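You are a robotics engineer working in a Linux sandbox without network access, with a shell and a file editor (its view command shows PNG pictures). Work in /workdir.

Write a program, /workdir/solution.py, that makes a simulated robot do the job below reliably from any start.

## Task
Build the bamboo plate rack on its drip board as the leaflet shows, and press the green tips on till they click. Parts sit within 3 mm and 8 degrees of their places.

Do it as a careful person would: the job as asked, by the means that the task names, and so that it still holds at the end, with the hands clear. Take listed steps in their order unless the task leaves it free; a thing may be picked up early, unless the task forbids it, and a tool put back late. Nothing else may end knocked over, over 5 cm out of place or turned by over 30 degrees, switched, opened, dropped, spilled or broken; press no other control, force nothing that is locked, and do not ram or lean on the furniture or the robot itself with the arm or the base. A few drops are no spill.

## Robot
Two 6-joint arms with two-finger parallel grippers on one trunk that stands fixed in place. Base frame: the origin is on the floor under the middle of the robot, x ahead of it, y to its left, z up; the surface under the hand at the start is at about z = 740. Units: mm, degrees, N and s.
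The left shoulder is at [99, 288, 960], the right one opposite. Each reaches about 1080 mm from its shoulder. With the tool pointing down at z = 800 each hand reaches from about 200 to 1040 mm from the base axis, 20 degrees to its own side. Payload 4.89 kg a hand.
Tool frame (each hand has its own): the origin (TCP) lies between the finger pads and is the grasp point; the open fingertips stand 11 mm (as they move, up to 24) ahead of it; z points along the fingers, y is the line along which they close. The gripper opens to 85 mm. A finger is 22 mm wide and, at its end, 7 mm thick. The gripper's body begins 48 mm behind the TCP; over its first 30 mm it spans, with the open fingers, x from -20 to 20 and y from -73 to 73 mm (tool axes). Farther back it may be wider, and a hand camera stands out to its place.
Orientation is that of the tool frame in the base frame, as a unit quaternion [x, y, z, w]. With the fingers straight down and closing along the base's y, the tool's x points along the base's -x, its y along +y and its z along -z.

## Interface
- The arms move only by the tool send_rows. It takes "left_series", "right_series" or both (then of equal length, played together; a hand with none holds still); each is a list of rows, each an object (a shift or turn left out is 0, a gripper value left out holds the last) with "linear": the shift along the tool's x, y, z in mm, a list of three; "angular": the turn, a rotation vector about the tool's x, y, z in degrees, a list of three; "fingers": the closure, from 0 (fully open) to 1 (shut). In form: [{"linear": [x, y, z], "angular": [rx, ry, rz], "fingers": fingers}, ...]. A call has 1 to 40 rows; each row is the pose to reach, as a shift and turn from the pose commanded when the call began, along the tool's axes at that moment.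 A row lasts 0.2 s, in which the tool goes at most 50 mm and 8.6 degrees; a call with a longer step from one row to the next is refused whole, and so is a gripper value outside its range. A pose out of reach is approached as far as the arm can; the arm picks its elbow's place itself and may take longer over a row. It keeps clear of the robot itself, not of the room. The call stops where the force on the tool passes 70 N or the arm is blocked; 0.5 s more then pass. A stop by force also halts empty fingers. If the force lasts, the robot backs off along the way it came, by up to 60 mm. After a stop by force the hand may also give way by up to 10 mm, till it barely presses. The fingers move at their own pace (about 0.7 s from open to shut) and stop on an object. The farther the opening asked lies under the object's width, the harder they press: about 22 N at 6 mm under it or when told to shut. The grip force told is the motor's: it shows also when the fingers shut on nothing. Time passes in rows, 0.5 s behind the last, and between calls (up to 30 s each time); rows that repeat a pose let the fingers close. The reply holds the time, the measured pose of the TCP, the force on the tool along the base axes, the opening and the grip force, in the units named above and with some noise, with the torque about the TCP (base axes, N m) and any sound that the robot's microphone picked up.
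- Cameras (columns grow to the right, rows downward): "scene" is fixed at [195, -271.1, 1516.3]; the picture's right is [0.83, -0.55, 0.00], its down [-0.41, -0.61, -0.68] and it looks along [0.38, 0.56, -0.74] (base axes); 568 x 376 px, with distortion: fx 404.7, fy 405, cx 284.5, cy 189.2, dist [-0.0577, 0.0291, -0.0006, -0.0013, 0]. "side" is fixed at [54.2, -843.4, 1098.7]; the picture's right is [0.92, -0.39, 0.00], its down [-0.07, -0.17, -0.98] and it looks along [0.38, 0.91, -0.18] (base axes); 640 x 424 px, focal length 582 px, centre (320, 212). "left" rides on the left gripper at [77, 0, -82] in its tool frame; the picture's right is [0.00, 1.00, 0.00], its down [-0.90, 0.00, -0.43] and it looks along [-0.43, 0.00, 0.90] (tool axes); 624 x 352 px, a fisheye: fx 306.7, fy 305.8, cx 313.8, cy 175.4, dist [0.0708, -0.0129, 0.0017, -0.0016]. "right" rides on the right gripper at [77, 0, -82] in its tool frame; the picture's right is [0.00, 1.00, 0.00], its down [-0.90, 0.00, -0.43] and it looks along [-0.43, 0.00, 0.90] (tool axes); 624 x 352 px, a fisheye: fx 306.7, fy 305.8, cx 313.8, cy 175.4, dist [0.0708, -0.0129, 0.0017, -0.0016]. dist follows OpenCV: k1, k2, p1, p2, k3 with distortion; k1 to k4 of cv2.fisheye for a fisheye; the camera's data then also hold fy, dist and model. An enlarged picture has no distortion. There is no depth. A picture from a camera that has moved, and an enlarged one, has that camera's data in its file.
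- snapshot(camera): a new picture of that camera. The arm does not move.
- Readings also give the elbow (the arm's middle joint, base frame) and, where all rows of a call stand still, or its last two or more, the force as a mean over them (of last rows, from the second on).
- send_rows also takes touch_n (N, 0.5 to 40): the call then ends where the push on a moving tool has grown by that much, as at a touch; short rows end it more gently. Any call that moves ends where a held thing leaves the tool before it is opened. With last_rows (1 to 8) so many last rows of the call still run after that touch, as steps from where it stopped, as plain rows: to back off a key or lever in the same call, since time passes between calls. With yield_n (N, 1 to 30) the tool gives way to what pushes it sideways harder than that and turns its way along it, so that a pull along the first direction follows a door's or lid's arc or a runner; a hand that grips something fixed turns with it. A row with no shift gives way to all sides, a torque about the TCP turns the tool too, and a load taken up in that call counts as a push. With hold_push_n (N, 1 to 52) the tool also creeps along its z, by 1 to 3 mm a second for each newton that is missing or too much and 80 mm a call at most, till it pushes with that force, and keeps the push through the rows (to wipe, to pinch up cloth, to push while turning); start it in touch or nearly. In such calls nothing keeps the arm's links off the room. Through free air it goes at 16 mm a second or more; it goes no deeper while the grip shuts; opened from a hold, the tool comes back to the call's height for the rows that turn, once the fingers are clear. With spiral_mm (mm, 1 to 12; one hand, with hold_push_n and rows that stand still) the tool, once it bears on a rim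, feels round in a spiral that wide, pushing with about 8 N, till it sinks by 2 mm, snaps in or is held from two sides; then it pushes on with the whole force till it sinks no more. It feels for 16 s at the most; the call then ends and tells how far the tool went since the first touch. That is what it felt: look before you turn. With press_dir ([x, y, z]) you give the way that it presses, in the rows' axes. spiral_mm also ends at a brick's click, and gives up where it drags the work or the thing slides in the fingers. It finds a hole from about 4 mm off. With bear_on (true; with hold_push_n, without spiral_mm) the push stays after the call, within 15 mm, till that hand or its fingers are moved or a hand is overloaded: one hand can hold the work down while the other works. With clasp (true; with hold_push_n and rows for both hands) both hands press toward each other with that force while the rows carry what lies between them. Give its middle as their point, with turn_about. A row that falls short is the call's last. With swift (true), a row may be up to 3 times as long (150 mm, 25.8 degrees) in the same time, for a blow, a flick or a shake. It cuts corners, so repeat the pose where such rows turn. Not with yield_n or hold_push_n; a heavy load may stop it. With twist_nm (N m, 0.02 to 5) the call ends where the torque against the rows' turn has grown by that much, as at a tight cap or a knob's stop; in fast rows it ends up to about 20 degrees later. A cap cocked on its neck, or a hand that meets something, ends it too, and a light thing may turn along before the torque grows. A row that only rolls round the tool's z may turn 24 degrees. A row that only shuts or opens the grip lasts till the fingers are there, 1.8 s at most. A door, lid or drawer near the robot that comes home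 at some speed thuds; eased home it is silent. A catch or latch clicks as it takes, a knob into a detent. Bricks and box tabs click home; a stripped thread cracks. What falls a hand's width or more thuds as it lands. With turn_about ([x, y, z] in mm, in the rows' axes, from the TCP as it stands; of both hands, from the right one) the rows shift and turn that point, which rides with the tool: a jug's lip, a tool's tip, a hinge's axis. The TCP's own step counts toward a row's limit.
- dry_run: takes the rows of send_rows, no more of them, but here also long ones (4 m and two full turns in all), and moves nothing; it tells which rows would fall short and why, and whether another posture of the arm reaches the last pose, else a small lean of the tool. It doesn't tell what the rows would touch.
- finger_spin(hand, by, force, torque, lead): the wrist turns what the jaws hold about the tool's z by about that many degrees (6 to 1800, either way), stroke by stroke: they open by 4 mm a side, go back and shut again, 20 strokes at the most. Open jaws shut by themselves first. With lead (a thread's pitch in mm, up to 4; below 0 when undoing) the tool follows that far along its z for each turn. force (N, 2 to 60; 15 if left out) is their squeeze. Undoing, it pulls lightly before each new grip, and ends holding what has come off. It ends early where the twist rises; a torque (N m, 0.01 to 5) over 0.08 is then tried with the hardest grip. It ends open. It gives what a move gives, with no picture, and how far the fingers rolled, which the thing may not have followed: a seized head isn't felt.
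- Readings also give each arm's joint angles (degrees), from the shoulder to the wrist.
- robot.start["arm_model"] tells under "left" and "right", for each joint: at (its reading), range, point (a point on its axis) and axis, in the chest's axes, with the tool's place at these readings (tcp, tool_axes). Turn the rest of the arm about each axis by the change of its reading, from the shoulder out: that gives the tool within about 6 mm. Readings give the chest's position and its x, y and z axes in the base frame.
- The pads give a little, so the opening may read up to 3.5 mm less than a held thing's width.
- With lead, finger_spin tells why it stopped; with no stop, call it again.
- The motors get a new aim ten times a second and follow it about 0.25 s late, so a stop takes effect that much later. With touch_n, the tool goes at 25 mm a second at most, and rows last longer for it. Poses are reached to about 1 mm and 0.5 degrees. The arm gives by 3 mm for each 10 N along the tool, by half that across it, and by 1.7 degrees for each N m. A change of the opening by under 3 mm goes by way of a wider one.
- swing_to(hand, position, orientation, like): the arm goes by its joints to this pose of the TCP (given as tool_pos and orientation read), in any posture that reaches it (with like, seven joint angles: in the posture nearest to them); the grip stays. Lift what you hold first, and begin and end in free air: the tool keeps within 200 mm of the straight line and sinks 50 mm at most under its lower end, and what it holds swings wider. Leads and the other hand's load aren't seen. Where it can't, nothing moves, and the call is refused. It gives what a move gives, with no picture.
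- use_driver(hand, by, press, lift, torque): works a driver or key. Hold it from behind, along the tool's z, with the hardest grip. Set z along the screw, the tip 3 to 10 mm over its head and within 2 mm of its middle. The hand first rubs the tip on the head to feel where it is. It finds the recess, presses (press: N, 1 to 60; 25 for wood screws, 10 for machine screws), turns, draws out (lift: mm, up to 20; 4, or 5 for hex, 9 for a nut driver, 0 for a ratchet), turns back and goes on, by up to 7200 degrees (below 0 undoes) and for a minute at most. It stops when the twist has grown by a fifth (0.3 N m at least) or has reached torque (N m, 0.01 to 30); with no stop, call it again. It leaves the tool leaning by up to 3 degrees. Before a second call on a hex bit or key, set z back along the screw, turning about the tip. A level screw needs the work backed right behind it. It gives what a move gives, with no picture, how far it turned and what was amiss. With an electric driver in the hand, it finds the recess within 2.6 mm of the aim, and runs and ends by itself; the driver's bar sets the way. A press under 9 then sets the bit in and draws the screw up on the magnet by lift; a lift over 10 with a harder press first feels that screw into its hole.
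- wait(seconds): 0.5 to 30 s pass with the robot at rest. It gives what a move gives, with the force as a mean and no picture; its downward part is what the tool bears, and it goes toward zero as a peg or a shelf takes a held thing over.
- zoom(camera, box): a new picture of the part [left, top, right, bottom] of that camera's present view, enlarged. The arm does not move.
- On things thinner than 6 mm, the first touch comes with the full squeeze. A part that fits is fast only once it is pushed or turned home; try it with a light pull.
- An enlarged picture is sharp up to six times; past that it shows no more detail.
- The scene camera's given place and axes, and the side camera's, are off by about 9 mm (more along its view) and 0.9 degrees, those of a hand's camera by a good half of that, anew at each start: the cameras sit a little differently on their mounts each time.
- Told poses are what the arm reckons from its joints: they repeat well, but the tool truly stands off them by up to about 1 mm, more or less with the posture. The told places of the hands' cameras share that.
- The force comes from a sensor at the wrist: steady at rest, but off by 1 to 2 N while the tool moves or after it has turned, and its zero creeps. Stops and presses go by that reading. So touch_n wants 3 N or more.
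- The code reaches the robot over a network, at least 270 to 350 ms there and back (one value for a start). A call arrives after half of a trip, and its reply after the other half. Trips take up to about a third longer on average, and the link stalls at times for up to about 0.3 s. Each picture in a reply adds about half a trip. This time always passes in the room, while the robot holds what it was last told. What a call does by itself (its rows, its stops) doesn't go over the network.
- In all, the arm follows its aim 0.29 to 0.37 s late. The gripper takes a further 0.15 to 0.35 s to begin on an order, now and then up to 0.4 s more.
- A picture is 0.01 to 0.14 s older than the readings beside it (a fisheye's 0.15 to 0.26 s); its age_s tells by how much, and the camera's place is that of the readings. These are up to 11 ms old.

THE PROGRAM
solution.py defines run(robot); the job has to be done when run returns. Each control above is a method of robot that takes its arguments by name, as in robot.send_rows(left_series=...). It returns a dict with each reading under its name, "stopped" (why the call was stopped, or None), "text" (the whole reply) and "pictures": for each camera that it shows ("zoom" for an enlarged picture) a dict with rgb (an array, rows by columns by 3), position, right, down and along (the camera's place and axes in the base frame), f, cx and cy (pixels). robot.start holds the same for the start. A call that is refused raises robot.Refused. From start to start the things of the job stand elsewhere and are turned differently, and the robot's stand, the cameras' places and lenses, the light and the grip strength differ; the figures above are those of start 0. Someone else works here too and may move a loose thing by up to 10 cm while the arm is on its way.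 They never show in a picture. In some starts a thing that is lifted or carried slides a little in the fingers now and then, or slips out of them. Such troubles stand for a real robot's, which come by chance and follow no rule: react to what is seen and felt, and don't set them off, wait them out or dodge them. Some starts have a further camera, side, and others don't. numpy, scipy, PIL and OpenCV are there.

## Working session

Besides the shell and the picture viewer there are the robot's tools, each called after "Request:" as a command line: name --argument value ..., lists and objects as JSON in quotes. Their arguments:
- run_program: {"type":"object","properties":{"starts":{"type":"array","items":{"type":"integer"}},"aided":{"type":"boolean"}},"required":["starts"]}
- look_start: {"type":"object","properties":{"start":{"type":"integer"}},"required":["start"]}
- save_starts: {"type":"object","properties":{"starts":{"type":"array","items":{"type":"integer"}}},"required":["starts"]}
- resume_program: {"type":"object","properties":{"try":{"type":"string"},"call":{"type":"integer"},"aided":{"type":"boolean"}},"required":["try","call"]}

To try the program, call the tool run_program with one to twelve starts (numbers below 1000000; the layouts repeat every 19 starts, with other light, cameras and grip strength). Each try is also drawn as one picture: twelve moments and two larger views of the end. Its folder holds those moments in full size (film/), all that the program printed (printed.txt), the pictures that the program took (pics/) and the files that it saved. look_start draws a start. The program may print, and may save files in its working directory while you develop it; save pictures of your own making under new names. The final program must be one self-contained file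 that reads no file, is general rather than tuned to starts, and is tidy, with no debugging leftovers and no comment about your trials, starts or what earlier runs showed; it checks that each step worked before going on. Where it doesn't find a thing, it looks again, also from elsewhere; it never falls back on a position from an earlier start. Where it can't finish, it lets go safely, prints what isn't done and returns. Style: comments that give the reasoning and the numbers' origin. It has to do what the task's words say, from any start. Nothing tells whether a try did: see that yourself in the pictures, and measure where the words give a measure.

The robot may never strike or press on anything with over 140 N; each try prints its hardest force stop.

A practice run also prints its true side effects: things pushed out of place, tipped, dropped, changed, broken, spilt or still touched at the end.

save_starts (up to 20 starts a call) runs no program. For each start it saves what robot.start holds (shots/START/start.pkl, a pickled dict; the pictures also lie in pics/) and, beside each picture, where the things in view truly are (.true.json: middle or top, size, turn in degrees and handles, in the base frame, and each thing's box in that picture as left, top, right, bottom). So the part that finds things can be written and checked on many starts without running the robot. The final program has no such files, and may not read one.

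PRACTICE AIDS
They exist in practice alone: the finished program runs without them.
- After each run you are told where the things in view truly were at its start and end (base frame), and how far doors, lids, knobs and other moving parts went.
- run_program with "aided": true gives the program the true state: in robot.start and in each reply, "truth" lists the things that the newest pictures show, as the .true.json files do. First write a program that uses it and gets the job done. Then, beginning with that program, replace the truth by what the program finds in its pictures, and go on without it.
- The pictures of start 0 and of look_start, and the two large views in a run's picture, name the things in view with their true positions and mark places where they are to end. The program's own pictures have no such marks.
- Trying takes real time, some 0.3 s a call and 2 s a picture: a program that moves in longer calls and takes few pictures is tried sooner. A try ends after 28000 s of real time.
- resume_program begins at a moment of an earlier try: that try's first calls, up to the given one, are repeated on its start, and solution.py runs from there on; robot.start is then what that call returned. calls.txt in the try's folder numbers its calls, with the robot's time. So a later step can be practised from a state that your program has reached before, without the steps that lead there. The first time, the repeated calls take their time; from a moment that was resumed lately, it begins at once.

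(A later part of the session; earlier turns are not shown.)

```bash
cd /workdir && sed -n 420,520p src/e_build.py && cat src/d_job.py
```

```text
    def take(self, seat):
        """Picks up a part for the seat; False if it could only be brought to a better place."""
        while self.lost:
            body = self.lost.pop()
            self.hunt(body.name, [body.at, seat.locate()])
        if all(body.name != seat.name for body in self.loose):
            self.hunt(seat.name, [])
        bodies = [body for body in self.loose if body.name == seat.name]
        if not bodies:
            raise GiveUp(f'no {seat.name} is to be found')
        for body in bodies:
            plan = self.plan(body, seat)
            if plan is not None:
                grasp, place = plan
                self.pick(body, grasp)
                if place is not None:
                    self.put_down(place)
                return place is None
            if body.name in TENON:     # a fallen peg is freed before others are set in around it
                break
        self.draw_out(bodies[0])

    def install(self, seat):
        misses = 0
        for _ in range(14):
            try:
                if self.held is None:
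                    misses = 0
                    if not self.take(seat):
                        continue
                misses += 1
                if misses % 4:
                    return self.set_in(seat, 0.6 + 0.4 * (misses % 4))
                self.put_aside()       # three misses with one grasp: take it afresh
            except Mishap as mishap:
                print(f'Trying again: {mishap}')
                self.recover()
        raise GiveUp(f'a {seat.name} could not be set in')

    def build(self):
        _, ring, *pins = self.rack

        def bar_seat(pair):
            return Seat('cross bar', pair, lambda: pair[0].at @ shift(y=17) @ spin(Z, 90), 9)

        def rail_seat(side):
            def locate():
                a, b = (carry(bar.at, (side * 42, 0, 0)) for bar in bars)
                return pose((a + b) / 2, heading(b - a) * Z)
            return Seat('long rail', bars, locate, 20)

        def peg_seat(name, rail, x):
            return Seat(name, [rail], lambda: rail.at @ shift(x, 0, 22 - TENON[name]), TENON[name])

        def tip_seat(peg):
            return Seat('tip', [peg], lambda: pose(carry(peg.at, 120 * Z)), 8)

        bars = [self.install(bar_seat(pair)) for pair in (pins[:2], pins[2:])]
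        # The far side first, so that the hand need not reach over what it has built.
        sides = sorted((-1, 1), key=lambda side: -rail_seat(side).locate()[0, 3])
        rails = [self.install(rail_seat(side)) for side in sides]
        for rail, x in itertools.product(rails, (-38, 0, 38)):
            self.install(peg_seat('short peg', rail, x))
        posts = [self.install(peg_seat('tall peg', rail, x)) for rail in rails for x in (-76, 76)]
        for peg in posts:
            self.install(tip_seat(peg))
        self.install(Seat('spoon pot', [ring], lambda: ring.at, 9))

    def withdraw(self):
        """Lets go of what is still held, and takes the hand up and away from the work."""
        if self.held is not None:
            try:
                self.put_aside()
            except Mishap:
                self.arm.slide(-250 * Z, 25, touch_n=4)
                self.arm.grip(self.grasp.opening)
                self.held = None
                self.arm.slide(60 * Z)
        with contextlib.suppress(Mishap):
            self.go(pose((520, 220, self.table + 330)) @ DOWN, OPEN)


def run(robot):
    # The right hand is not needed, and waits out of the left one's way.
    right = Arm(robot, 'right')
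    right.slide(np.array([450, -450, 1080]) - right.aim[:3, 3], 230)
    builder = Builder(robot)
    try:
        builder.get_bearings()
        builder.survey()
        builder.build()
    except (GiveUp, Mishap) as reason:
        print(f'Stopped: {reason}')
    builder.withdraw()
    built = collections.Counter(body.name for body in builder.rack)
    left = [f'{count - built[name]} x {name}' for name, count in COUNTS.items() if built[name] < count]
    print('Not set in: ' + ', '.join(left) if left else 'The rack is built.')


# ---------------------------------------------------------------- looking about

class Worker:
    """The left hand with its camera, and what it knows of the room."""

    def __init__(self, robot):
        self.robot = robot
        self.arm = Arm(robot, 'left')
        self.planner = Planner(robot.start)
        self.bodies = self.planner.bodies
        self.lens = robot.start['pictures']['left']
        # The camera as it is meant to sit on the hand, and as it is found to sit.
        self.nominal = shift(77, 0, -82) @ spin(Y, -25.56) @ spin(Z, 90)
        self.mount = self.nominal.copy()
        self.table = 740.0
        self.mat = None
        self.rack = []                             # the board and what is built on it
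        self.stock = []                            # the peg block and the pegs still in it
        self.loose = []                            # all parts that are yet to be built in
        self.held, self.grasp = None, None         # the part in the fingers, and how it is held
        self.lost = []                             # parts gone missing, as they were last known

    def load(self):
        return None if self.held is None else carry(inv(self.grasp.tool), self.held.shape.skin())

    def go(self, goal, gap=None):
        """Takes the hand to goal round all that is known, setting empty fingers on the way."""
        gap = None if self.held else gap
        widest = max(self.arm.gap, gap or 0)
        rows = self.planner.route(self.arm.aim, goal, widest, self.load())
        if rows is None:
            raise Mishap('there is no clear way for the hand')
        free = next((k for k, row in enumerate(rows) if self.planner.clearance(row, widest) > 0), len(rows))
        must(self.arm.play(rows + [goal], gap, free))
        if norm(self.arm.reading('tool_pos') - goal[:3, 3]) > 5:
            raise Mishap('the hand fell short of its goal')
        if gap is not None and abs(self.arm.gap - gap) > 2:
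            self.arm.grip(gap)

    def zoom(self, box):
        # The picture is up to 0.26 s old, so the hand has to have been at rest for that long.
        self.arm.wait()
        picture = self.robot.zoom(camera='left', box=box)['pictures']['zoom']
        # The picture's axes are told more finely than the tool's; its place is told less truly.
        tool = pose(self.arm.reading('tool_pos'))
        axes = np.array([picture[k] for k in ('right', 'down', 'along')]).T
        tool[:3, :3] = Rotation.from_matrix(axes).as_matrix() @ self.nominal[:3, :3].T
        return View(picture, tool, self.arm.gap, self.mount)

    def look(self, point, radius):
        """An enlarged picture of a ball round a point, from where the hand is."""
        local = carry(inv(self.arm.measured @ self.mount), point)
        off_axis = np.radians(angle_between(local, Z))
        bent = off_axis * np.polyval([*self.lens['dist'][::-1], 1], off_axis ** 2)
        middle = (self.lens['cx'], self.lens['cy']) + self.lens['f'] * bent * unit(local[:2])
        half = max(self.lens['f'] * np.arctan(radius / norm(local)), 55)     # six times at most
        size = np.array(self.lens['rgb'].shape[1::-1])
        middle = np.clip(middle, 0, size)
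        corners = np.clip([middle - half, middle + half], 0, size)
        return self.zoom([int(v) for v in corners.ravel()])

    def look_over(self, points, margin):
        """An enlarged picture that takes in the points, with margin mm round them."""
        eye = (self.arm.measured @ self.mount)[:3, 3]
        rays, far = unit(points - eye), norm(points - eye, axis=1).mean()
        middle = unit(rays.min(0) + rays.max(0))
        return self.look(eye + far * middle, far * np.tan(np.arccos((rays @ middle).min())) + margin)

    def look_at(self, body):
        return self.look_over(body.skin, 15)

    def vantage(self, points, height=130.0, like=None, own=()):
        """A clear pose of the open hand, with the TCP about height over the points, from which
        they are seen steeply. Poses turned like the given one come first."""
        target = points.mean(0)
        yaw, lean = yaw_and_lean(self.arm.aim if like is None else like)
        leans = [lean, 0 * Z] + [carry(spin(Z, a), size * X)
                                 for size in (18, 32) for a in range(0, 360, 45)]
        options = []
        for turn, tip, aside in itertools.product(range(-150, 181, 30), leans, (0, -70, 70)):
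            tool = pose(target) @ attitude(yaw + turn, tip) @ shift(-15, aside, -height)
            slant = angle_between((tool @ self.mount)[:3, 3] - target, Z)
            options.append((abs(turn) / 6 + max(slant, 20) + norm(tip - lean) / 5 + norm(tip) / 4,
                            tool))
        best, most = None, 0.3
        for _, tool in sorted(options, key=lambda option: option[0]):
            if self.planner.clearance(tool, OPEN, self.load()) > 4:
                share = in_sight(points, (tool @ self.mount)[:3, 3],
                                 [b for b in self.bodies if b not in own]
                                 + [Body('hand', hand_shape(OPEN), tool)]).mean()
                if share > most:
                    best, most = tool, share
                if share > 0.85:
                    break
        if best is None:
            raise Mishap('no clear view')
        return best

    def others(self, *bodies):
        return [body for body in [*self.bodies, self.held] if body and body not in bodies]

    def overview(self, place):
        self.go(pose(place) @ DOWN, OPEN)
        return self.zoom([60, 0, 564, 300])

    def map_room(self, view):
        """Finds the mat, the leaflet and the table's edges in a wide view; False if it cannot."""
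        masks = surfaces(view)
        at, contrast = find_slab(view, masks['mat'] | masks['white'], self.table, (348, 598, 0),
                                 span(12, 1.5), lambda p: norm((p - view.eye)[..., :2], axis=-1) < 330)
        if contrast < 0.25:
            return False
        mat = Body('mat', MAT, at)
        fit_on_table(view, [mat], [], reach=12)
        at, contrast = find_slab(
            view, masks['white'], self.table, (24, 428, 2), heading(mat.at[:3, 0]) + span(16, 2),
            lambda p: (abs(carry(inv(mat.at), p) - (210, 0, 0)) < 150).all(-1), open_end=True)
        if contrast < 0.4:
            return False
        leaflet = Body('leaflet', LEAFLET, at @ shift(-12) @ LEAFLET_LEAN)
        fit_on_table(view, [leaflet], [], reach=6)
        # The side wall rises where the strip of bare table beside the mat ends.
        ys = np.arange(305.0, 700, 2)
        strip = view.project(carry(mat.at, np.stack(np.meshgrid(span(170, 10), ys, [0]), -1)[:, :, 0]))
        bare = sample(masks['table'].astype(np.float32), strip).mean(1)
        wall = ys[np.argmax(bare < 0.3)] if (bare < 0.3).any() else ys[-1]
        room = Boxes([(-450, 400, -1500, wall, -60, -1.5),        # the table
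                      (-1500, 600, wall, wall + 300, -60, 1200),  # the side wall
                      (390, 700, -1500, 1000, -60, 1200),         # the wall behind the table
                      (-175, 175, -1000, -346, 0, 102),           # the next mat, with its jars
                      (175, 390, -1000, -400, 0, 270)])           # and its leaflet
        self.mat = mat.at
        self.bodies[:] = [Body('room', room, mat.at), leaflet]
        return True

    def in_work_area(self, body):
        """Leaves out the leaflet's drawings and what belongs to the next job."""
        x, y, _ = carry(inv(self.mat), body.middle)
        u, v, _ = carry(LEAFLET_LEAN @ inv(self.bodies[1].at), body.middle)
        return -450 < x < 390 and y > -345 and not (u > 0 and abs(v) < 212)

    def detect(self, view):
        found = find_beams(view, self.table) + find_green(view, self.table)
        return [body for body in found if self.in_work_area(body)
                and view.shows(body.middle[None], self.bodies[:2]).all()]

    def sweep(self, turn=0):
        """Views from above that together cover the work area, beside the leaflet too."""
        for x, y, yaw in ((-20, 0, 0), (-230, 170, 0), (-230, -170, 0), (-40, -290, -30),
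                          (150, -290, -30), (130, 0, 0), (0, 230, 40), (230, 270, 30)):
            like = self.mat @ attitude(yaw + turn)
            point = carry(self.mat, (x, y, 30))
            try:
                self.go(self.vantage(point[None], 240, like, self.bodies[2:]), OPEN)
            except Mishap:
                continue
            yield self.look(point, 210)

    def calibrate(self, first, target):
        """Finds how the camera sits on the hand, and the table's height, from the beams' holes:
        seen from near and far, with the hand turned and tipped, they must stay in their places."""
        views = [first]
        for yaw, pitch, aside, height in ((100, 0, 0, 130), (50, -22, 70, 240), (0, 0, 0, 100),
                                          (-30, 22, -80, 220), (-80, -22, 0, 140), (-130, 0, 70, 220)):
            tools = [pose(target - back * Y) @ attitude(yaw) @ spin(Y, pitch) @ shift(20, aside, -height - up)
                     for back in (0, 50, 100) for up in (0, 50, 100)]
            # Nothing on the table is known yet; the tallest part stands 132 mm high.
            tools = [tool for tool in tools if tool[2, 3] > self.table + 170
                     and self.planner.clearance(tool, OPEN) > 10]
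            if tools:
                self.go(tools[0], OPEN)
                views.append(self.look(target, 125))
        beams, sightings = [], []
        for view in views:
            # As yet the camera may be 2 cm off along its view, which makes the beams seem higher.
            for seen in max((find_beams(view, self.table + up) for up in span(18, 6)), key=len):
                pixels = hole_pixels(view, seen)
                seen.at[:3, 3] = view.on_level(view.project(seen.at[:3, 3]), self.table)
                if self.in_work_area(seen) and view.shows(seen.middle[None], self.bodies[:2]).all():
                    same = [k for k, beam in enumerate(beams)
                            if beam.name == seen.name and norm(beam.middle - seen.middle) < 40]
                    if not same:
                        beams.append(seen)
                    k = same[0] if same else len(beams) - 1
                    order = 1 if seen.at[:3, 0] @ beams[k].at[:3, 0] > 0 else -1
                    sightings.append((view, k, pixels[::order]))
        if len({view for view, _, _ in sightings}) < 5:
            return False

        def misses(v):
            self.mount[:] = self.nominal @ pose(v[:3], v[3:6])
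            holes = [carry(beam.at @ pose((x, y, v[6]), turn * Z), HOLES[beam.name])
                     for beam, (x, y, turn) in zip(beams, v[7:].reshape(-1, 3))]
            sway = v[-3 * len(views):].reshape(-1, 3)      # the arm's own error in each posture
            # The last terms hold things near their told places. Like 0.3 px count: 5 mm and
            # 0.5 degrees of the camera, 0.75 mm of the table and 0.2 mm of sway.
            return np.nan_to_num(np.concatenate(
                [(view.project(holes[k] + sway[views.index(view)]) - pixels).ravel()
                 for view, k, pixels in sightings]
                + [0.06 * v[:3], 0.6 * v[3:6], 0.4 * v[6:7], 1.5 * sway.ravel()]))

        solution = least_squares(misses, np.zeros(7 + 3 * len(beams) + 3 * len(views))).x
        if misses(solution).std() > 0.8:
            self.mount[:] = self.nominal
            return False
        self.table += solution[6]
        return True

    def get_bearings(self):
        """Maps the room, calibrates the camera and finds the board and the peg block."""
        for place in ((680, 230, 1190), (600, 130, 1230), (560, 280, 1230)):
            wide = self.overview(place)
            if not self.map_room(wide):
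                continue
            for view in itertools.chain([wide], self.sweep()):
                beams = [b for b in self.detect(view) if b.name == 'long rail']
                if beams and self.calibrate(view, min(beams, key=lambda b: norm(
                        b.middle - carry(self.mat, (-120, -50, 0)))).middle):
                    break
            else:
                continue
            wide = self.overview(place)
            if self.map_room(wide) and self.find_board(wide) and self.find_block(wide):
                self.note(self.detect(wide))
                return
        raise Mishap('the work place was not recognised')

    def find_board(self, wide):
        at, contrast = find_slab(wide, surfaces(wide)['white'], self.table, (276, 150, BOARD_TOP),
                                 range(0, 180, 3),
                                 lambda p: (abs(carry(inv(self.mat), p)) < (200, 300, 50)).all(-1))
        if contrast < 0.4:
            return False
        self.go(pose(at[:3, 3]) @ attitude(wrap(2 * heading(at[:3, 1])) / 2) @ shift(-45, 0, -215), OPEN)
        view = self.look(at[:3, 3], 165)
        board = Body('board', BOARD, at)
        if fit_on_table(view, [board], [], reach=8) < 0.5:
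            return False
        self.rack = max((board_set(board.at @ spin(Z, turn)) for turn in (0, 180)),
                        key=lambda bodies: Outline(view, bodies[1:]).agreement())
        self.bodies += self.rack
        return True

    def find_block(self, wide):
        at, contrast = find_slab(wide, surfaces(wide)['block'], self.table, (206, 72, BLOCK_TOP),
                                 range(0, 180, 3),
                                 lambda p: (abs(carry(inv(self.mat), p)) < (400, 330, 50)).all(-1))
        if contrast < 0.3:
            return False
        self.go(self.vantage(carry(at, [(0, 0, 90)]), 160, attitude(-90)), OPEN)
        view = self.look(carry(at, (0, 0, 70)), 150)
        options = [block_set(at @ spin(Z, turn)) for turn in (0, 180)]
        merits = [fit_on_table(view, bodies, [], roam=8, twist=4) for bodies in options]
        if max(merits) < 0.6:
            return False
        self.stock = options[np.argmax(merits)]
        self.bodies += self.stock
        self.loose += self.stock[1:]
        return True

    def note(self, found):
        """Adds newly seen loose parts to what is known."""
        for body in found:
            known = [b for b in self.loose + self.rack
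                     if b.name == body.name and norm(b.middle - body.middle) < 16]
            if not known:
                self.loose.append(body)
                self.bodies.append(body)
            elif known[0] in self.loose:
                known[0].at = body.at

    def missing(self):
        return [name for name, count in COUNTS.items()
                if sum(body.name == name for body in self.loose + self.rack) < count]

    def survey(self):
        """Finds the parts as they are laid out: upright on the table."""
        views = self.sweep()
        while self.missing() and (view := next(views, None)):
            self.note(self.detect(view))

    def forget(self, body):
        for group in (self.loose, self.stock, self.rack, self.bodies):
            if body in group:
                group.remove(body)

    def lose(self, body, why):
        self.forget(body)
        self.lost.append(body)
        raise Mishap(why)

    def look_down(self, point, radius, like=None):
        point = np.r_[point[:2], self.table + 20]
        self.go(self.vantage(point[None], 0.4 * radius + 140, like, self.bodies[2:]), OPEN)
        return self.look(point, radius)

    def relocate(self, group):
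        """Finds the rack or the peg block again, which may have been moved by up to 10 cm."""
        view = self.look_down(group[0].middle, 250)
        before = group[0].at
        for roam, twist in ((4, 2), (110, 24)):
            if fit_on_table(view, group, self.others(*group), 2, roam, twist) > 0.5:
                return
            move_bodies(group, before @ inv(group[0].at))

    def examine(self, name, groups):
        """Looks from three sides at what may be a missing part, and takes it up if it is."""
        rough = part(name, groups[0][0])
        if not self.in_work_area(rough):
            return False
        views, first = [], yaw_and_lean(self.arm.aim)[0]
        height = max(self.table + 165, rough.skin[:, 2].max() + 70) - rough.middle[2]
        for yaw in sorted((-100, 10, 120), key=lambda yaw: yaw * (10 - first)):
            with contextlib.suppress(Mishap):
                self.go(self.vantage(rough.middle[None], height, attitude(yaw), self.bodies[2:]), OPEN)
                views.append(self.look_over(rough.skin, 35))
        body = recognise(views, name, groups, self.bodies)
        if body is not None:
            self.loose.insert(0, body)
            self.bodies.append(body)
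        return body is not None

    def hunt(self, name, guesses):
        """Searches for a part that may lie any way up: at and near the guessed poses, then all over."""
        near = (self.look_down(at[:3, 3], 190) for at in guesses[:1])
        spots = []
        for view in itertools.chain(near, self.sweep(), self.sweep(-70)):
            expected = [body for body in (part(name, at) for at in guesses)
                        if fit_on_table(view, [body], self.bodies, 2, 6, 3) > 0.55]
            guesses = []
            for groups in itertools.chain(([body.at[None]] for body in expected),
                                          stray_poses(view, name, self.table, self.bodies)):
                spots.append(part(name, groups[0][0]).middle)
                # A spot that has been examined twice in vain is left alone.
                if (norm(spots - spots[-1], axis=1) < 25).sum() <= 2 and self.examine(name, groups):
                    return
```

```bash
cd /workdir && cat src/b_vision.py
```

```text
# ---------------------------------------------------------------- pictures

FAINT_EDGE = 3.0       # grey levels per pixel; the camera's grain stays under this


class View:
    """An enlarged picture of the hand camera (free of distortion) and where it was taken."""

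    def __init__(self, picture, tool, gap, mount):
        self.rgb = cv2.GaussianBlur(picture['rgb'].astype(np.float32), (0, 0), 0.7)
        self.f, self.centre = picture['f'], np.array([picture['cx'], picture['cy']])
        self.tool, self.mount = tool, mount
        self.hand = Body('hand', hand_shape(gap), tool)
        self.fields = {}

    @property
    def camera(self):
        return self.tool @ self.mount

    @property
    def eye(self):
        return self.camera[:3, 3]

    def project(self, points):
        local = (points - self.eye) @ self.camera[:3, :3]
        return self.f * local[..., :2] / np.maximum(local[..., 2:], 1) + self.centre

    def scale(self, point):
        """Pixels per mm at a point."""
        return self.f / max((point - self.eye) @ self.camera[:3, 2], 1)

    def on_level(self, pixels, z):
        flat = (np.asarray(pixels, float) - self.centre) / self.f
        rays = np.concatenate([flat, np.ones_like(flat[..., :1])], -1) @ self.camera[:3, :3].T
        return self.eye + rays * (z - self.eye[2]) / np.minimum(rays[..., 2:], -1e-3)

    def within(self, pixels, border=3):
        return ((pixels > border) & (pixels < np.array(self.rgb.shape[1::-1]) - 1 - border)).all(-1)

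    def shows(self, points, bodies, own=()):
        """Which points are in the picture and hidden neither by the hand nor by a body."""
        return self.within(self.project(points)) & in_sight(points, self.eye,
                                                            [self.hand, *bodies], own)

    def colours(self):
        """Brightness, greenness and warmth (red over blue); the last two ignore the exposure."""
        r, g, b = cv2.split(self.rgb + 4)
        return (r + g + b) / 3, (g - np.maximum(r, b)) / g, np.log(r / b)

    def edge_field(self, blur):
        """The edges' directions, as doubled angles so that either side may be the brighter one."""
        if blur not in self.fields:
            smooth = cv2.GaussianBlur(self.rgb, (0, 0), blur)
            dx, dy = (cv2.Sobel(smooth, -1, *d) * (blur + 0.7) / 8 for d in ((1, 0), (0, 1)))
            field = np.dstack([(dx * dx - dy * dy).sum(-1), 2 * (dx * dy).sum(-1)])
            self.fields[blur] = field / ((dx * dx + dy * dy).sum(-1)[..., None] + (3 * FAINT_EDGE) ** 2)
        return self.fields[blur]

    def covered_by(self, bodies):
        mask = np.zeros(self.rgb.shape[:2], np.float32)
        for body in bodies:
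            pixels = np.clip(self.project(body.skin), -9999, 9999).astype(np.int32)
            cv2.fillConvexPoly(mask, cv2.convexHull(pixels), 1)
        return mask


def in_sight(points, eye, bodies, own=()):
    """Which points can be seen from eye. They may lie on the surface of the bodies in own."""
    length = norm(eye - points, axis=-1)[:, None] - 35      # stop short of the camera's own case
    steps = np.minimum(np.r_[0.7, 1.5, 3, np.arange(5, 150, 4.0)], length)
    steps = np.c_[steps, np.maximum(length - np.arange(0, 110, 5.0), 5)]
    rays = points[:, None] + steps[..., None] * unit(eye - points)[:, None]
    seen = np.ones(len(points), bool)
    for body in {*bodies, *own}:
        seen &= body.distance(rays, far=1.0).min(1) > (-0.1 if body in own else 0.3)
    return seen


def sample(image, pixels):
    pixels = np.ascontiguousarray(pixels, np.float32)
    return cv2.remap(image, pixels, None, cv2.INTER_LINEAR, borderMode=cv2.BORDER_REPLICATE)


class Outline:
    """The edges of some bodies that a view should show, to be matched to the picture's edges."""

    def __init__(self, view, bodies, others=()):
        lines = np.vstack([body.edges(view.eye) for body in bodies])
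        seen = view.shows(lines[:, :3], others, bodies)
        self.view, self.share = view, seen.mean()
        self.points = lines[seen, :3]
        self.pixels = view.project(self.points)
        self.along = unit(view.project(self.points + 0.1 * lines[seen, 3:]) - self.pixels)
        self.across = self.along[:, ::-1] * (1, -1)
        self.usable = len(self.points) >= 14
        self.scale = view.scale(self.points.mean(0)) if self.usable else 1.0

    def offsets(self, reach):
        """For each point, how far across (px) the picture's edge lies, and how strong it is."""
        steps = span(reach + 1, 0.5)
        line = self.pixels[:, None] + steps[:, None] * self.across[:, None]
        colour = sum(sample(self.view.rgb, line + k * self.along[:, None]) for k in (-1, 0, 1)) / 3
        slope = norm(colour[:, 2:] - colour[:, :-2], axis=-1) / (steps[2] - steps[0])
        slope = cv2.GaussianBlur(slope, (5, 1), 1.0)
        left, mid, right = slope[:, :-2], slope[:, 1:-1], slope[:, 2:]
        steps = steps[2:-2]
        merit = mid * ((mid >= left) & (mid >= right)) * np.exp(-(steps / reach) ** 2)
        best = np.arange(len(merit)), merit.argmax(1)
        bend = np.maximum(2 * mid[best] - left[best] - right[best], 1e-6)
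        between = np.clip((right[best] - left[best]) / (2 * bend), -1, 1) * (steps[1] - steps[0])
        return steps[best[1]] + between, mid[best] * (merit[best] > 0)

    def agreement(self):
        """The share of the points that have an edge where they should."""
        if not self.usable:
            return 0.0
        slack = max(0.8, 0.3 * self.scale)
        offset, strength = self.offsets(3 * slack)
        return float(np.mean((abs(offset) < slack) & (strength > FAINT_EDGE)))

    def merits(self, moves, step):
        """For many rigid moves, about step mm apart, how well each lays the outline on edges."""
        field = self.view.edge_field(max(0.6, round(step * self.scale) / 2))
        nx, ny = self.across.T
        wanted = np.c_[nx * nx - ny * ny, 2 * nx * ny]
        merits = []
        for batch in np.array_split(moves, len(moves) // 1000 + 1):
            points = self.points @ batch[:, :3, :3].transpose(0, 2, 1) + batch[:, None, :3, 3]
            match = (sample(field, self.view.project(points)) * wanted).sum(-1)
            merits.append((np.maximum(match, 0) ** 2).mean(1))
        return np.concatenate(merits)


def move_bodies(bodies, move):
    for body in bodies:
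        body.at = move @ body.at


def moves_of(frame, values):
    """Rigid moves, from rows of three shifts along and three turns about the axes of frame."""
    moves = np.tile(np.eye(4), (len(values), 1, 1))
    moves[:, :3, 3] = values[:, :3]
    moves[:, :3, :3] = Rotation.from_rotvec(values[:, 3:], degrees=True).as_matrix()
    return frame @ moves @ inv(frame)


def grid_of_moves(frame, *ranges):
    return moves_of(frame, np.array(list(itertools.product(*ranges)), float))


def outlines(views, bodies, others):
    return [outline for outline in (Outline(view, bodies, others) for view in views) if outline.usable]


def search(views, bodies, others, moves, step):
    """Moves the bodies by the best of the given moves."""
    merits = [outline.merits(moves, step) for outline in outlines(views, bodies, others)]
    if merits:
        move_bodies(bodies, moves[sum(merits).argmax()])


def fit(views, bodies, others, frame, play, reach=2.0):
    """Moves the bodies, as one, until their edges lie on the pictures'; gives the agreement.

    play tells how far they may be off: three shifts along and three turns about frame's axes.
    """
    play, total = np.array(play, float), np.zeros(6)
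    for narrowing in (1, 0.7, 0.4, 0.25, 0.2):
        rows = []
        for outline in outlines(views, bodies, others):
            window = max(2.0, reach * narrowing * outline.scale)
            local = carry(inv(frame), outline.points)
            slopes = [((outline.view.project(carry(frame @ pose(d[:3], d[3:]), local)) - outline.pixels)
                       * outline.across).sum(1) * 100 for d in np.diag(play) / 100]
            # Neighbouring points share their errors, so a view counts as 15 measurements at
            # most, each good to 0.4 px or, as the shapes are no truer, 0.1 mm.
            trust = min(15 / len(local), 0.25) / max(0.4, 0.1 * outline.scale) ** 2
            rows.append(np.column_stack(np.broadcast_arrays(*outline.offsets(window), window, trust, *slopes)))
        if not rows:
            return 0.0
        rows = np.vstack(rows)
        (offset, strength, window, trust), slopes, step = rows.T[:4], rows[:, 4:], np.zeros(6)
        for tolerance in (1, 0.6, 0.4, 0.3):
            miss = (offset - slopes @ step) / (tolerance * window)
            weight = trust * np.minimum(strength / (4 * FAINT_EDGE), 1) ** 2 / (1 + miss ** 2) ** 2
            step = np.linalg.solve(slopes.T * weight @ slopes + np.eye(6),
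                                   slopes.T * weight @ offset - total)
        total += step
        move_bodies(bodies, frame @ pose((step * play)[:3], (step * play)[3:]) @ inv(frame))
    return float(np.mean([outline.agreement() for outline in outlines(views, bodies, others)] or 0))


def fit_on_table(view, bodies, others, reach=2.0, roam=0.0, twist=0.0):
    """Fits things that can only slide and turn flat, after a search of roam mm and twist degrees."""
    def frame():
        return pose(np.mean([body.middle for body in bodies], axis=0))

    while roam > reach:
        step = np.clip(roam / 10, 0.7, 5)
        moves = grid_of_moves(frame(), span(roam, step), span(roam, step), [0], [0], [0],
                              span(twist, min(step, 3)))
        search([view], bodies, others, moves, step)
        roam, twist = step, min(twist, 3)
    return fit([view], bodies, others, frame(), (5, 5, 0, 0, 0, 3), reach)


def fit_in_fingers(view, body, others):
    """Fits a held part, which can only slide and turn in the plane of the pads."""
    pads, given = view.tool @ shift(z=12), body.at
    ends = carry(given, body.shape.bounds)
    lever = np.degrees(1 / norm(carry(inv(pads), ends)[:, ::2], axis=1).max())     # degrees for 1 mm
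    moves = grid_of_moves(pads, span(13, 1), [0], span(13, 1), [0], span(20, 1.3 * lever), [0])
    merits = sum(outline.merits(moves, 0.8) for outline in outlines([view], [body], others))
    best = fit([view], [body], others, pads, (0.7, 0.3, 1, 0.3, 0.5, 0.3), 1.2)
    # Mostly it has not slid, so another pose has to fit clearly better to be believed.
    doubt, places = 0.08, ends @ moves[:, :3, :3].transpose(0, 2, 1) + moves[:, None, :3, 3]
    for _ in range(8 if 0 < best < 1 - doubt else 0):
        k = merits.argmax()
        merits[norm(view.project(places) - view.project(places[k]), axis=-1).max(1)
               < 2 * view.scale(body.middle)] = 0
        slid = part(body.name, moves[k] @ given)
        merit = fit([view], [slid], others, pads, (2, 0.3, 2, 0.3, 2, 0.3), 1.2)
        if merit > best + doubt:
            body.at, best, doubt = slid.at, merit, 0
    return best


# ---------------------------------------------------------------- finding things

def find_slab(view, mask, table, size, headings, allowed, open_end=False):
    """The pose of the slab whose top the mask fills best while leaving a band round it empty,
    and the contrast of the two (1 at best). With open_end, mask may go on past its +x side."""
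    cell, half, band = 3.0, 220, 4
    middle = view.on_level(np.array(view.rgb.shape[1::-1]) / 2, table + size[2])
    cells = np.arange(-half, half + 1) * cell
    flat = np.stack(np.meshgrid(cells, cells, [0.0], indexing='ij'), -1)[:, :, 0]
    rows, columns = (2 * round(side / cell / 2 - 0.5) + 1 for side in size[:2])
    outer = (columns + 2 * band, rows + (1 if open_end else 2) * band)
    best = (None, -1.0)
    for angle in headings:
        points = carry(pose(middle, angle * Z), flat)
        pixels = view.project(points)
        top = sample(mask.astype(np.float32), pixels) * view.within(pixels).astype(np.float32)
        inside = cv2.boxFilter(top, -1, (columns, rows), normalize=False)
        around = cv2.boxFilter(top, -1, outer, normalize=False,
                               anchor=(columns // 2 + band, rows // 2 + band)) - inside
        contrast = inside / (rows * columns) - around / (outer[0] * outer[1] - rows * columns)
        contrast[~allowed(points)] = -1
        peak = np.unravel_index(contrast.argmax(), contrast.shape)
        if contrast[peak] > best[1]:
            best = pose(points[peak] - size[2] * Z, angle * Z), float(contrast[peak])
    return best


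def surfaces(view):
    """Masks of the bare table, the dark mat, white things and the dark wood of the peg block.

    The pale wooden table fills much of any wide view, so it is the yardstick. In any light, the
    mat is 0.55 times as bright and 0.42 less warm; the board 1.15 and -0.37; the block 0.45 and 0.29.
    """
    bright, _, warm = view.colours()
    table = (warm > np.percentile(warm, 85) - 0.1) & (bright > np.percentile(bright, 50))
    bright, warm = bright / np.median(bright[table]), warm - np.median(warm[table])
    return {'table': (warm > -0.19) & (bright > 0.3),
            'mat': (abs(warm + 0.42) < 0.16) & (bright > 0.3) & (bright < 0.78),
            'white': (abs(warm + 0.37) < 0.16) & (bright > 0.72),
            'block': (warm > 0.15) & (bright < 0.65)}


def find_holes(view, z):
    """The middles of dark round spots, 8.4 mm wide, in wood at about height z."""
    red = view.rgb[..., 0] + 4
    width = int(13 * view.f / (view.eye[2] - z)) | 1
    around = cv2.morphologyEx(red, cv2.MORPH_CLOSE, np.ones((width, width), np.uint8))
    warm = view.colours()[2]
    holes = []
    for darkness in (0.55, 0.7, 0.4):
        contours = cv2.findContours((red < darkness * around).astype(np.uint8), cv2.RETR_LIST,
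                                    cv2.CHAIN_APPROX_NONE)[0]
        for contour in contours:
            if not 8 <= len(contour) <= 4 * width:
                continue
            rim = view.on_level(contour[:, 0], z)
            middle = rim.mean(0)
            radii = norm(rim - middle, axis=1)
            wood = sample(warm, view.project(circle(middle, 6.5)[None, :, :3]))
            if (2.6 < radii.mean() < 5 and radii.std() < 0.8 and np.median(wood) > 0.3
                    and all(norm(middle - hole) > 5 for hole in holes)):
                holes.append(middle)
    return holes


def find_beams(view, table):
    """Cross bars and rails that stand as they will in the rack, told by their rows of holes."""
    holes = np.array(find_holes(view, table + 21)).reshape(-1, 3)
    found = []
    for name, pattern in HOLES.items():
        for a, b in itertools.combinations(holes, 2):
            # The second hole from each end: these lie in the top face of either part.
            if abs(norm(b - a) + 2 * pattern[1, 0]) > 3:
                continue
            at = pose((*(a + b)[:2] / 2, table), heading(b - a) * Z)
            expected = view.on_level(view.project(carry(at, pattern)), table + 21)
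            met = norm(expected[:, None] - holes, axis=-1).min(1) < 3
            body = part(name, at)
            # A hole on a notch's floor may be hidden; a rail needs all five to be told from a shifted one.
            if (met.sum() >= (5 if name == 'long rail' else 3)
                    and all(other.distance(body.middle[None])[0] > 3 for other in found)
                    and fit([view], [part(name, at)], [], at, (5, 5, 5, 0, 1, 3)) > 0.6):
                fit_on_table(view, [body], [])
                found.append(body)
    return found


def hole_pixels(view, beam):
    """Where the middle of each hole of a beam shows, measured singly; nan for a hidden one."""
    pixels = []
    for middle in HOLES[beam.name]:
        hole = Body('hole', HOLE, beam.at @ pose(middle))
        clear = fit([view], [hole], [], hole.at, (2, 2, 0, 0, 0, 0), 1.5) > 0.7
        pixels.append(view.project(hole.at[:3, 3]) if clear else (np.nan, np.nan))
    return np.array(pixels)


def green_patches(view, known=()):
    """Outlines of the patches of the kit's strong green (0.45; the mat has about 0.06)."""
    mask = (view.colours()[1] > 0.22) & (view.covered_by(known) == 0)
    mask = cv2.morphologyEx(mask.astype(np.uint8), cv2.MORPH_OPEN, np.ones((3, 3), np.uint8))
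    for contour in cv2.findContours(mask, cv2.RETR_EXTERNAL, cv2.CHAIN_APPROX_NONE)[0]:
        if view.within(contour[:, 0], 1).all():
            yield cv2.convexHull(contour)[:, 0].astype(np.float32)


def silhouette(view, body):
    rims = np.vstack([circle(z * Z, r)[:, :3] for z, r in zip(body.shape.z, body.shape.r)])
    return cv2.convexHull(view.project(carry(body.at, rims)).astype(np.float32))[:, 0]


def centroid(polygon):
    m = cv2.moments(polygon)
    return np.array([m['m10'], m['m01']]) / max(m['m00'], 1e-6)


def find_green(view, table):
    """Tips and the pot: green patches that have their size and outline."""
    found = []
    for patch in green_patches(view):
        for name in ('tip', 'spoon pot'):
            half = SHAPES[name].z[-1] / 2
            spot = view.on_level(centroid(patch), table + half)
            body = part(name, pose(spot - half * Z))
            body.at[:3, 3] += spot - view.on_level(centroid(silhouette(view, body)), table + half)
            model = silhouette(view, body)
            shared = cv2.intersectConvexConvex(patch, model)[0]
            if shared > 0.7 * max(cv2.contourArea(patch), cv2.contourArea(model)):
                if fit_on_table(view, [body], [], reach=half / 4) > 0.5:
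                    found.append(body)
    return found


# ---------------------------------------------------------------- finding a fallen part

def find_sticks(view, name, level, known):
    """The two likeliest places (middle, heading) of a wooden part that lies about level: two
    parallel edges of its length with wood between them, where no known wood accounts for that."""
    length = max(np.subtract(*SHAPES[name].bounds[::-1]))
    cell, half = 1.5, 150
    side, long = round((6.3 if name in TENON else 10) / cell), round(length / cell) | 1
    wood = (np.clip((view.colours()[2] - 0.25) / 0.2, 0, 1)
            * (1 - 0.9 * view.covered_by(b for b in known if b.name in (*HOLES, *TENON, 'leaflet')))
            * (1 - 0.4 * view.covered_by(b for b in known if b.name == 'block')))
    middle = view.on_level(np.array(wood.shape[::-1]) / 2, level)
    layers = cv2.GaussianBlur(np.dstack([view.rgb, wood]), (0, 0), 0.4 * cell * view.scale(middle))
    cells = np.arange(-half, half + 1) * cell
    flat = np.stack(np.meshgrid(cells, cells, [0.0], indexing='ij'), -1)[:, :, 0]
    peaks = []
    for angle in range(0, 180, 2):
        points = carry(pose(middle, angle * Z), flat)
        pixels = view.project(points)
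        top = sample(layers, pixels)
        along, across = ((slope ** 2).sum(-1) for slope in np.gradient(top[..., :3], axis=(0, 1)))
        edge = cv2.dilate(across / (along + across + (3 * FAINT_EDGE) ** 2), np.ones((1, 3)))
        ridge = (np.minimum(np.roll(edge, side, 1), np.roll(edge, -side, 1)) * view.within(pixels)
                 * cv2.blur(top[..., 3], (side | 1, 1)))
        inside = cv2.blur(ridge, (1, long))
        beyond = (cv2.blur(ridge, (1, long + 24)) * (long + 24) - inside * long) / 24
        merit = inside - 0.7 * beyond
        peak = np.unravel_index(merit.argmax(), merit.shape)
        peaks.append((merit[peak], points[peak], angle))
    found = []
    for merit, point, angle in sorted(peaks, key=lambda peak: -peak[0]):
        if merit > 0.22 and all(norm(point - other) > length / 3 for other, _ in found):
            found.append((point, angle))
    return found[:2]


def stray_poses(view, name, table, known):
    """Yields, for each thing in the view that may be the part, the poses it may have: groups of
    like attitude, at all heights along the line of sight."""
    low, high = SHAPES[name].bounds
    level = table + (high - low)[1] / 2
    if name in HOLES:
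        spots = [(body.middle, heading(body.at[:3, 0])) for body in find_beams(view, table)
                 if body.name == name and all(b.name != name or norm(b.middle - body.middle) > 16 for b in known)]
        spots, slopes = spots + find_sticks(view, name, level + 11, known), span(0.5, 0.05)
        attitudes = [spin(X, roll) for roll in (0, 90, 180, 270)]
    elif name in TENON:
        spots, slopes = find_sticks(view, name, level + 6, known), span(0.8, 0.08)
        attitudes = [spin(Y, 90), spin(Y, -90)]
    else:
        patches = green_patches(view, [b for b in known if b.name in ('tip', 'spoon pot', 'leaflet')])
        spots, slopes = [], [0]
        for patch in sorted(patches, key=cv2.contourArea, reverse=True):
            spot = view.on_level(centroid(patch), level)
            # Part of it may be hidden; a sliver beside a known green part is too narrow.
            if 0.45 < min(cv2.minAreaRect(patch)[1]) / view.scale(spot) / (high - low)[1] < 2:
                spots.append((spot, 0))
        attitudes = [np.eye(4), spin(Y, 180)] + [spin(Z, a) @ spin(Y, 90) for a in range(0, 360, 20)]
    for spot, yaw in spots:
        sight = (view.eye - spot) / (view.eye - spot)[2]
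        lines = [unit(carry(spin(Z, yaw), X) + slope * sight) for slope in sorted(slopes, key=abs)]
        frames = np.array([
            pose(spot + (level + up - spot[2]) * sight + on * line, heading(line) * Z)
            @ spin(Y, angle_between(line, Z) - 90)
            for line in lines for up in np.arange(0, 58, 3) for on in (0, -4, 4, -8, 8, -12, 12)])
        yield [frames @ turned @ pose(-(low + high) / 2) for turned in attitudes]


def recognise(views, name, groups, known):
    """The part, in that of the poses which fits several views best; None if none fits well."""
    half = np.subtract(*SHAPES[name].bounds[::-1]) / 2
    # Turns that move the part's rim by 1 mm.
    unit_move = np.r_[1, 1, 1, [np.degrees(1 / norm(np.delete(half, k))) for k in range(3)]]
    scatter = np.vstack([np.zeros(6), np.random.default_rng(0).normal(size=(1500, 6))]) * unit_move

    def frame(body):
        return body.at @ pose(np.add(*body.shape.bounds) / 2)

    def likeness(body):
        return sum(outline.merits(np.eye(4)[None], 2)[0] for outline in outlines(views, [body], known))

    def evidence(body):
        return sum(len(outline.points) * (outline.agreement() - 0.5) for outline in outlines(views, [body], known))

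    bodies = [Body(name, OUTLINED[name], poses[0]) for poses in groups]
    for body, poses in zip(bodies, groups):
        search(views, [body], [], poses @ inv(poses[0]), 3)
        search(views, [body], known, moves_of(frame(body), 2.5 * scatter), 2)
    bodies = sorted(bodies, key=likeness)[-4:]
    # Its two ends are much alike, so the likeliest pose is also tried the other way round.
    for axis in (X,) if name not in HOLES else ():
        flip = frame(bodies[-1]) @ spin(axis, 180) @ inv(frame(bodies[-1]))
        bodies.append(Body(name, OUTLINED[name], flip @ bodies[-1].at))
    merits = {}
    for body in bodies:
        for step in (1.5, 0.8):
            search(views, [body], known, moves_of(frame(body), step * scatter), step)
        merits[body] = fit(views, [body], known, frame(body), 2 * unit_move, 1.5)
    best = max(bodies, key=evidence)
    apart = all(body.distance(best.middle[None])[0] > 1 for body in known
                if body.name in (name, 'room', 'block', 'board'))
    return part(name, best.at) if merits[best] > 0.55 and apart else None
```

```bash
cd /workdir && cat src/c_arm.py; ls runs | tail -30; nproc
```

```text
# ---------------------------------------------------------------- the arm

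DOWN = spin(Y, 180)            # fingers down, closing along y, the camera on the robot's side
OPEN = 85.0


class Mishap(Exception):
    """A step did not work; the hand is made safe and the step is tried again."""


def must(stop):
    if stop:
        raise Mishap(stop)


class Arm:
    """One arm: moves through poses of the base frame, and the latest readings."""

    def __init__(self, robot, side):
        self.robot, self.side, self.reply = robot, side, robot.start
        self.aim = self.measured       # rows count from the commanded pose, so that is tracked

    def reading(self, name):
        return np.array(self.reply[f'{self.side}_{name}'], float)

    @property
    def measured(self):
        turn = Rotation.from_quat(self.reading('orientation')).as_rotvec(degrees=True)
        return pose(self.reading('tool_pos'), turn)

    @property
    def gap(self):
        return float(self.reading('finger_gap'))

    @property
    def heard_snap(self):
        return any(word in self.reply['text'] for word in ('snap', 'click'))

    def play(self, poses, gap=None, gap_from=0, **options):
        """Sends poses as rows, in as many calls as it takes, and sets the fingers from row gap_from
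        on; gives the reason of a stop, if any."""
        done = 0
        while done < len(poses):
            rows = []
            for target in poses[done:done + 40]:
                step = inv(self.aim) @ target
                if rows and norm(turn_of(step)) > 165:     # a rotation vector flips at half a turn
                    break
                rows.append({'linear': step[:3, 3].tolist(), 'angular': turn_of(step).tolist()})
                if gap is not None and done + len(rows) > gap_from:
                    rows[-1]['fingers'] = float(np.clip(1 - gap / OPEN, 0, 1))
            try:
                self.reply = self.robot.send_rows(**{f'{self.side}_series': rows}, **options)
            except self.robot.Refused as refusal:
                return f'a move was refused ({refusal})'
            done += len(rows)
            self.aim = self.measured if self.reply['stopped'] else poses[done - 1]
            if self.reply['stopped']:
                return self.reply['stopped']
        return None

    def slide(self, by, speed=150.0, rest=0, **options):
        """Goes straight by a vector at speed mm/s (a row lasts 0.2 s), then stays for rest rows."""
        count = max(1, int(np.ceil(norm(by) / (0.2 * speed))))
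        poses = [pose(np.multiply(by, k / count)) @ self.aim for k in range(1, count + 1)]
        return self.play(poses + poses[-1:] * rest, **options)

    def grip(self, gap):
        self.play([self.aim], gap)

    def wait(self):
        self.reply = self.robot.wait(seconds=0.5)

    def settle(self, goal, point, slack, twist_slack):
        """Brings a point of the tool frame to within slack mm of where the pose goal has it.

        The joints stick on moves of under a millimetre, so each try takes a short run-up.
        """
        pivot, asked = pose(carry(goal, point)), goal
        for _ in range(5):
            must(self.play([pivot @ pose((1.5 * k, 1.5 * k, k), 0.7 * k * Z) @ inv(pivot) @ asked
                            for k in (2, 2, 1, 0, 0)]))
            miss = carry(goal, point) - carry(self.measured, point)
            twist = turn_of(goal @ inv(self.measured))[2]
            if norm(miss[:2]) < slack and abs(twist) < twist_slack:
                break
            asked = pivot @ pose(0.7 * miss, 0.8 * twist * Z) @ inv(pivot) @ asked


class Linkage:
    """The left arm's posture for a pose of the tool, in closed form, elbow up."""

    def __init__(self, start):
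        model = start['arm_model']['left']
        points = np.array(model['point']) + start['chest position']
        axes = np.array(model['axis'])
        self.base, sideways = points[0], axes[1]
        self.upper = norm(np.cross(points[3] - points[1], sideways))
        self.fore = norm(np.cross(points[4] - points[3], sideways))
        self.offset = (self.base - points[5]) @ sideways
        self.link = (points[6] - points[5]) @ axes[5]
        wrist = points[5] + self.link * axes[5]
        self.length = norm(np.add(model['tcp'], start['chest position']) - wrist)
        self.roll_limit = model['range'][6][1] - 6

    def posture(self, tool):
        """The hand's heading as the joints count it (not wrapped) and balls (x, y, z, radius) that
        cover the arm; None where the arm would be at a limit or near a singular posture."""
        along = tool[:3, 2]
        wrist = tool[:3, 3] - self.length * along
        out = wrist - self.base
        if norm(out[:2]) < 2 * self.offset:
            return None
        bearing = heading(out) + np.degrees(np.arcsin(self.offset / norm(out[:2])))
        forward, sideways = spin(Z, bearing)[:3, :2].T
        link = unit(np.cross(along, sideways))
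        corner = wrist - self.link * link
        far, high = (corner - self.base) @ forward, (corner - self.base)[2]
        bend = np.arccos(np.clip((far ** 2 + high ** 2 - self.upper ** 2 - self.fore ** 2)
                                 / (2 * self.upper * self.fore), -1, 1))
        roll = heading((-link @ tool[:3, 0], -link @ tool[:3, 1]))
        if not (22 < np.degrees(bend) < 155 and abs(roll) < self.roll_limit
                and abs(along @ sideways) < 0.87 and link @ forward > 0 and link[2] > -0.8):
            return None
        lean = np.arctan2(far, high) - np.arctan2(self.fore * np.sin(bend),
                                                  self.upper + self.fore * np.cos(bend))
        elbow = self.base + self.upper * (np.sin(lean) * forward + np.cos(lean) * Z)
        # The forearm runs 13 cm to the left of the hand, and the motor at its end stands out more.
        motor = corner + self.offset * sideways
        balls = [(wrist, 52), (wrist + 45 * along, 45), (corner, 55), (motor + 12 * sideways, 48),
                 ((motor + corner) / 2, 48), ((motor + elbow) / 2, 48), (elbow, 72)]
        return bearing + roll, np.array([(*middle, radius) for middle, radius in balls])


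def attitude(yaw, lean=(0, 0, 0)):
    """The hand pointing down, turned to yaw, then tipped by a level rotation vector."""
    return pose(turn=lean) @ spin(Z, yaw) @ DOWN


def yaw_and_lean(tool):
    lean = unit(np.cross(-Z, tool[:3, 2])) * angle_between(-Z, tool[:3, 2])
    return heading((pose(turn=-lean) @ tool @ DOWN)[:3, 0]), lean


class Planner:
    """Keeps the hand, the arm and a held part off the bodies of the room."""

    def __init__(self, start):
        self.linkage = Linkage(start)
        self.bodies = []

    def clearance(self, tool, gap, load=None):
        """Room to spare at a pose, beyond what the hand keeps, 2.5 mm for the load (points in the
        tool frame) and 12 mm for the arm."""
        posture = self.linkage.posture(tool)
        if posture is None:
            return -np.inf
        hand = hand_skin(round(gap))
        if load is not None:
            hand = np.vstack([hand, np.c_[load, np.full(len(load), 2.5)]])
        points, balls = carry(tool, hand[:, :3]), posture[1]
        low, high = points.min(0), points.max(0)
        spare = 20.0
        for body in self.bodies:
            middle, size = body.middle, norm(np.subtract(*body.shape.bounds)) / 2
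            if norm(balls[:, :3] - middle, axis=1).min() < size + 110:
                spare = min(spare, (body.distance(balls[:, :3], 110.0) - balls[:, 3] - 12).min())
            if norm(middle - np.clip(middle, low, high)) < size + 26:
                spare = min(spare, (body.distance(points, 26.0) - hand[:, 3]).min())
            if spare < -25:
                break
        return spare

    def line(self, start, goal, speed):
        """Rows from start to goal. The hand turns the way its last joint allows, which may be the
        long way round, by 8 degrees a row at most, and the first and last rows are short."""
        ends = []
        for tool in (start, goal):
            yaw, lean = yaw_and_lean(tool)
            posture = self.linkage.posture(tool)
            counted = posture[0] if posture else heading(tool[:3, 3] - self.linkage.base) + 12
            ends.append(np.r_[tool[:3, 3], counted + wrap(yaw - counted), lean])
        change = ends[1] - ends[0]
        count = int(np.ceil(max(norm(change[:3]) / (0.2 * speed),
                                (abs(change[3]) + norm(change[4:])) / 8)))
        parts = np.r_[(np.arange(count) + 0.5) / max(count, 1), 1]
        return [pose(v[:3]) @ attitude(v[3], v[4:]) for v in ends[0] + parts[:, None] * change]

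    def route(self, start, goal, gap, load=None):
        """The lowest way of the form up, across, down that is clear; None if there is none."""
        speed = 230 if load is None else 160
        ends = [self.clearance(tool, gap, load=load) for tool in (start, goal)]
        low = min(start[2, 3], goal[2, 3])
        for level, back in itertools.product(low + np.arange(0, 330, 25), (0, 60)):
            # At long reach the arm cannot rise straight up, so it may draw back as it does.
            over = [pose(max(level - tool[2, 3], 0) * Z - back * X) @ tool for tool in (start, goal)]
            across = self.line(*over, 100)
            # The arm lags and cuts corners, so more room is asked on the way than at its ends.
            wanted = [min(12, *(end - 1 + norm(tool[:3, 3] - at[:3, 3]) / 8
                                for end, at in zip(ends, (start, goal)))) for tool in across]
            checks = list(zip(across, np.minimum(wanted, max(min(ends), 0) + 6)))
            if level > low + 200:
                checks = [(tool, min(*ends, 0) - 1) for tool in across]
            checks += [(tool, min(ends[0], 0) - 1) for tool in self.line(start, over[0], 100)]
            checks += [(tool, min(ends[1], 0) - 1) for tool in self.line(over[1], goal, 100)]
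            if all(self.clearance(tool, gap, load=load) >= room for tool, room in checks):
                stops = [start, *over, goal]
                return [row for a, b in zip(stops, stops[1:]) if not np.allclose(a, b)
                        for row in self.line(a, b, speed)]
        return None
006_start4
006_start6
007_start16
008_start9
009_start9
010_start28
010_start47
011_start16
011_start28
012_start28
013_start16
013_start28
014_start114
014_start115
014_start118
014_start120
014_start126
014_start9
016_start133
016_start134
016_start140
016_start145
017_start134
017_start135
017_start136
017_start137
017_start139
017_start140
017_start141
017_start143
2
```

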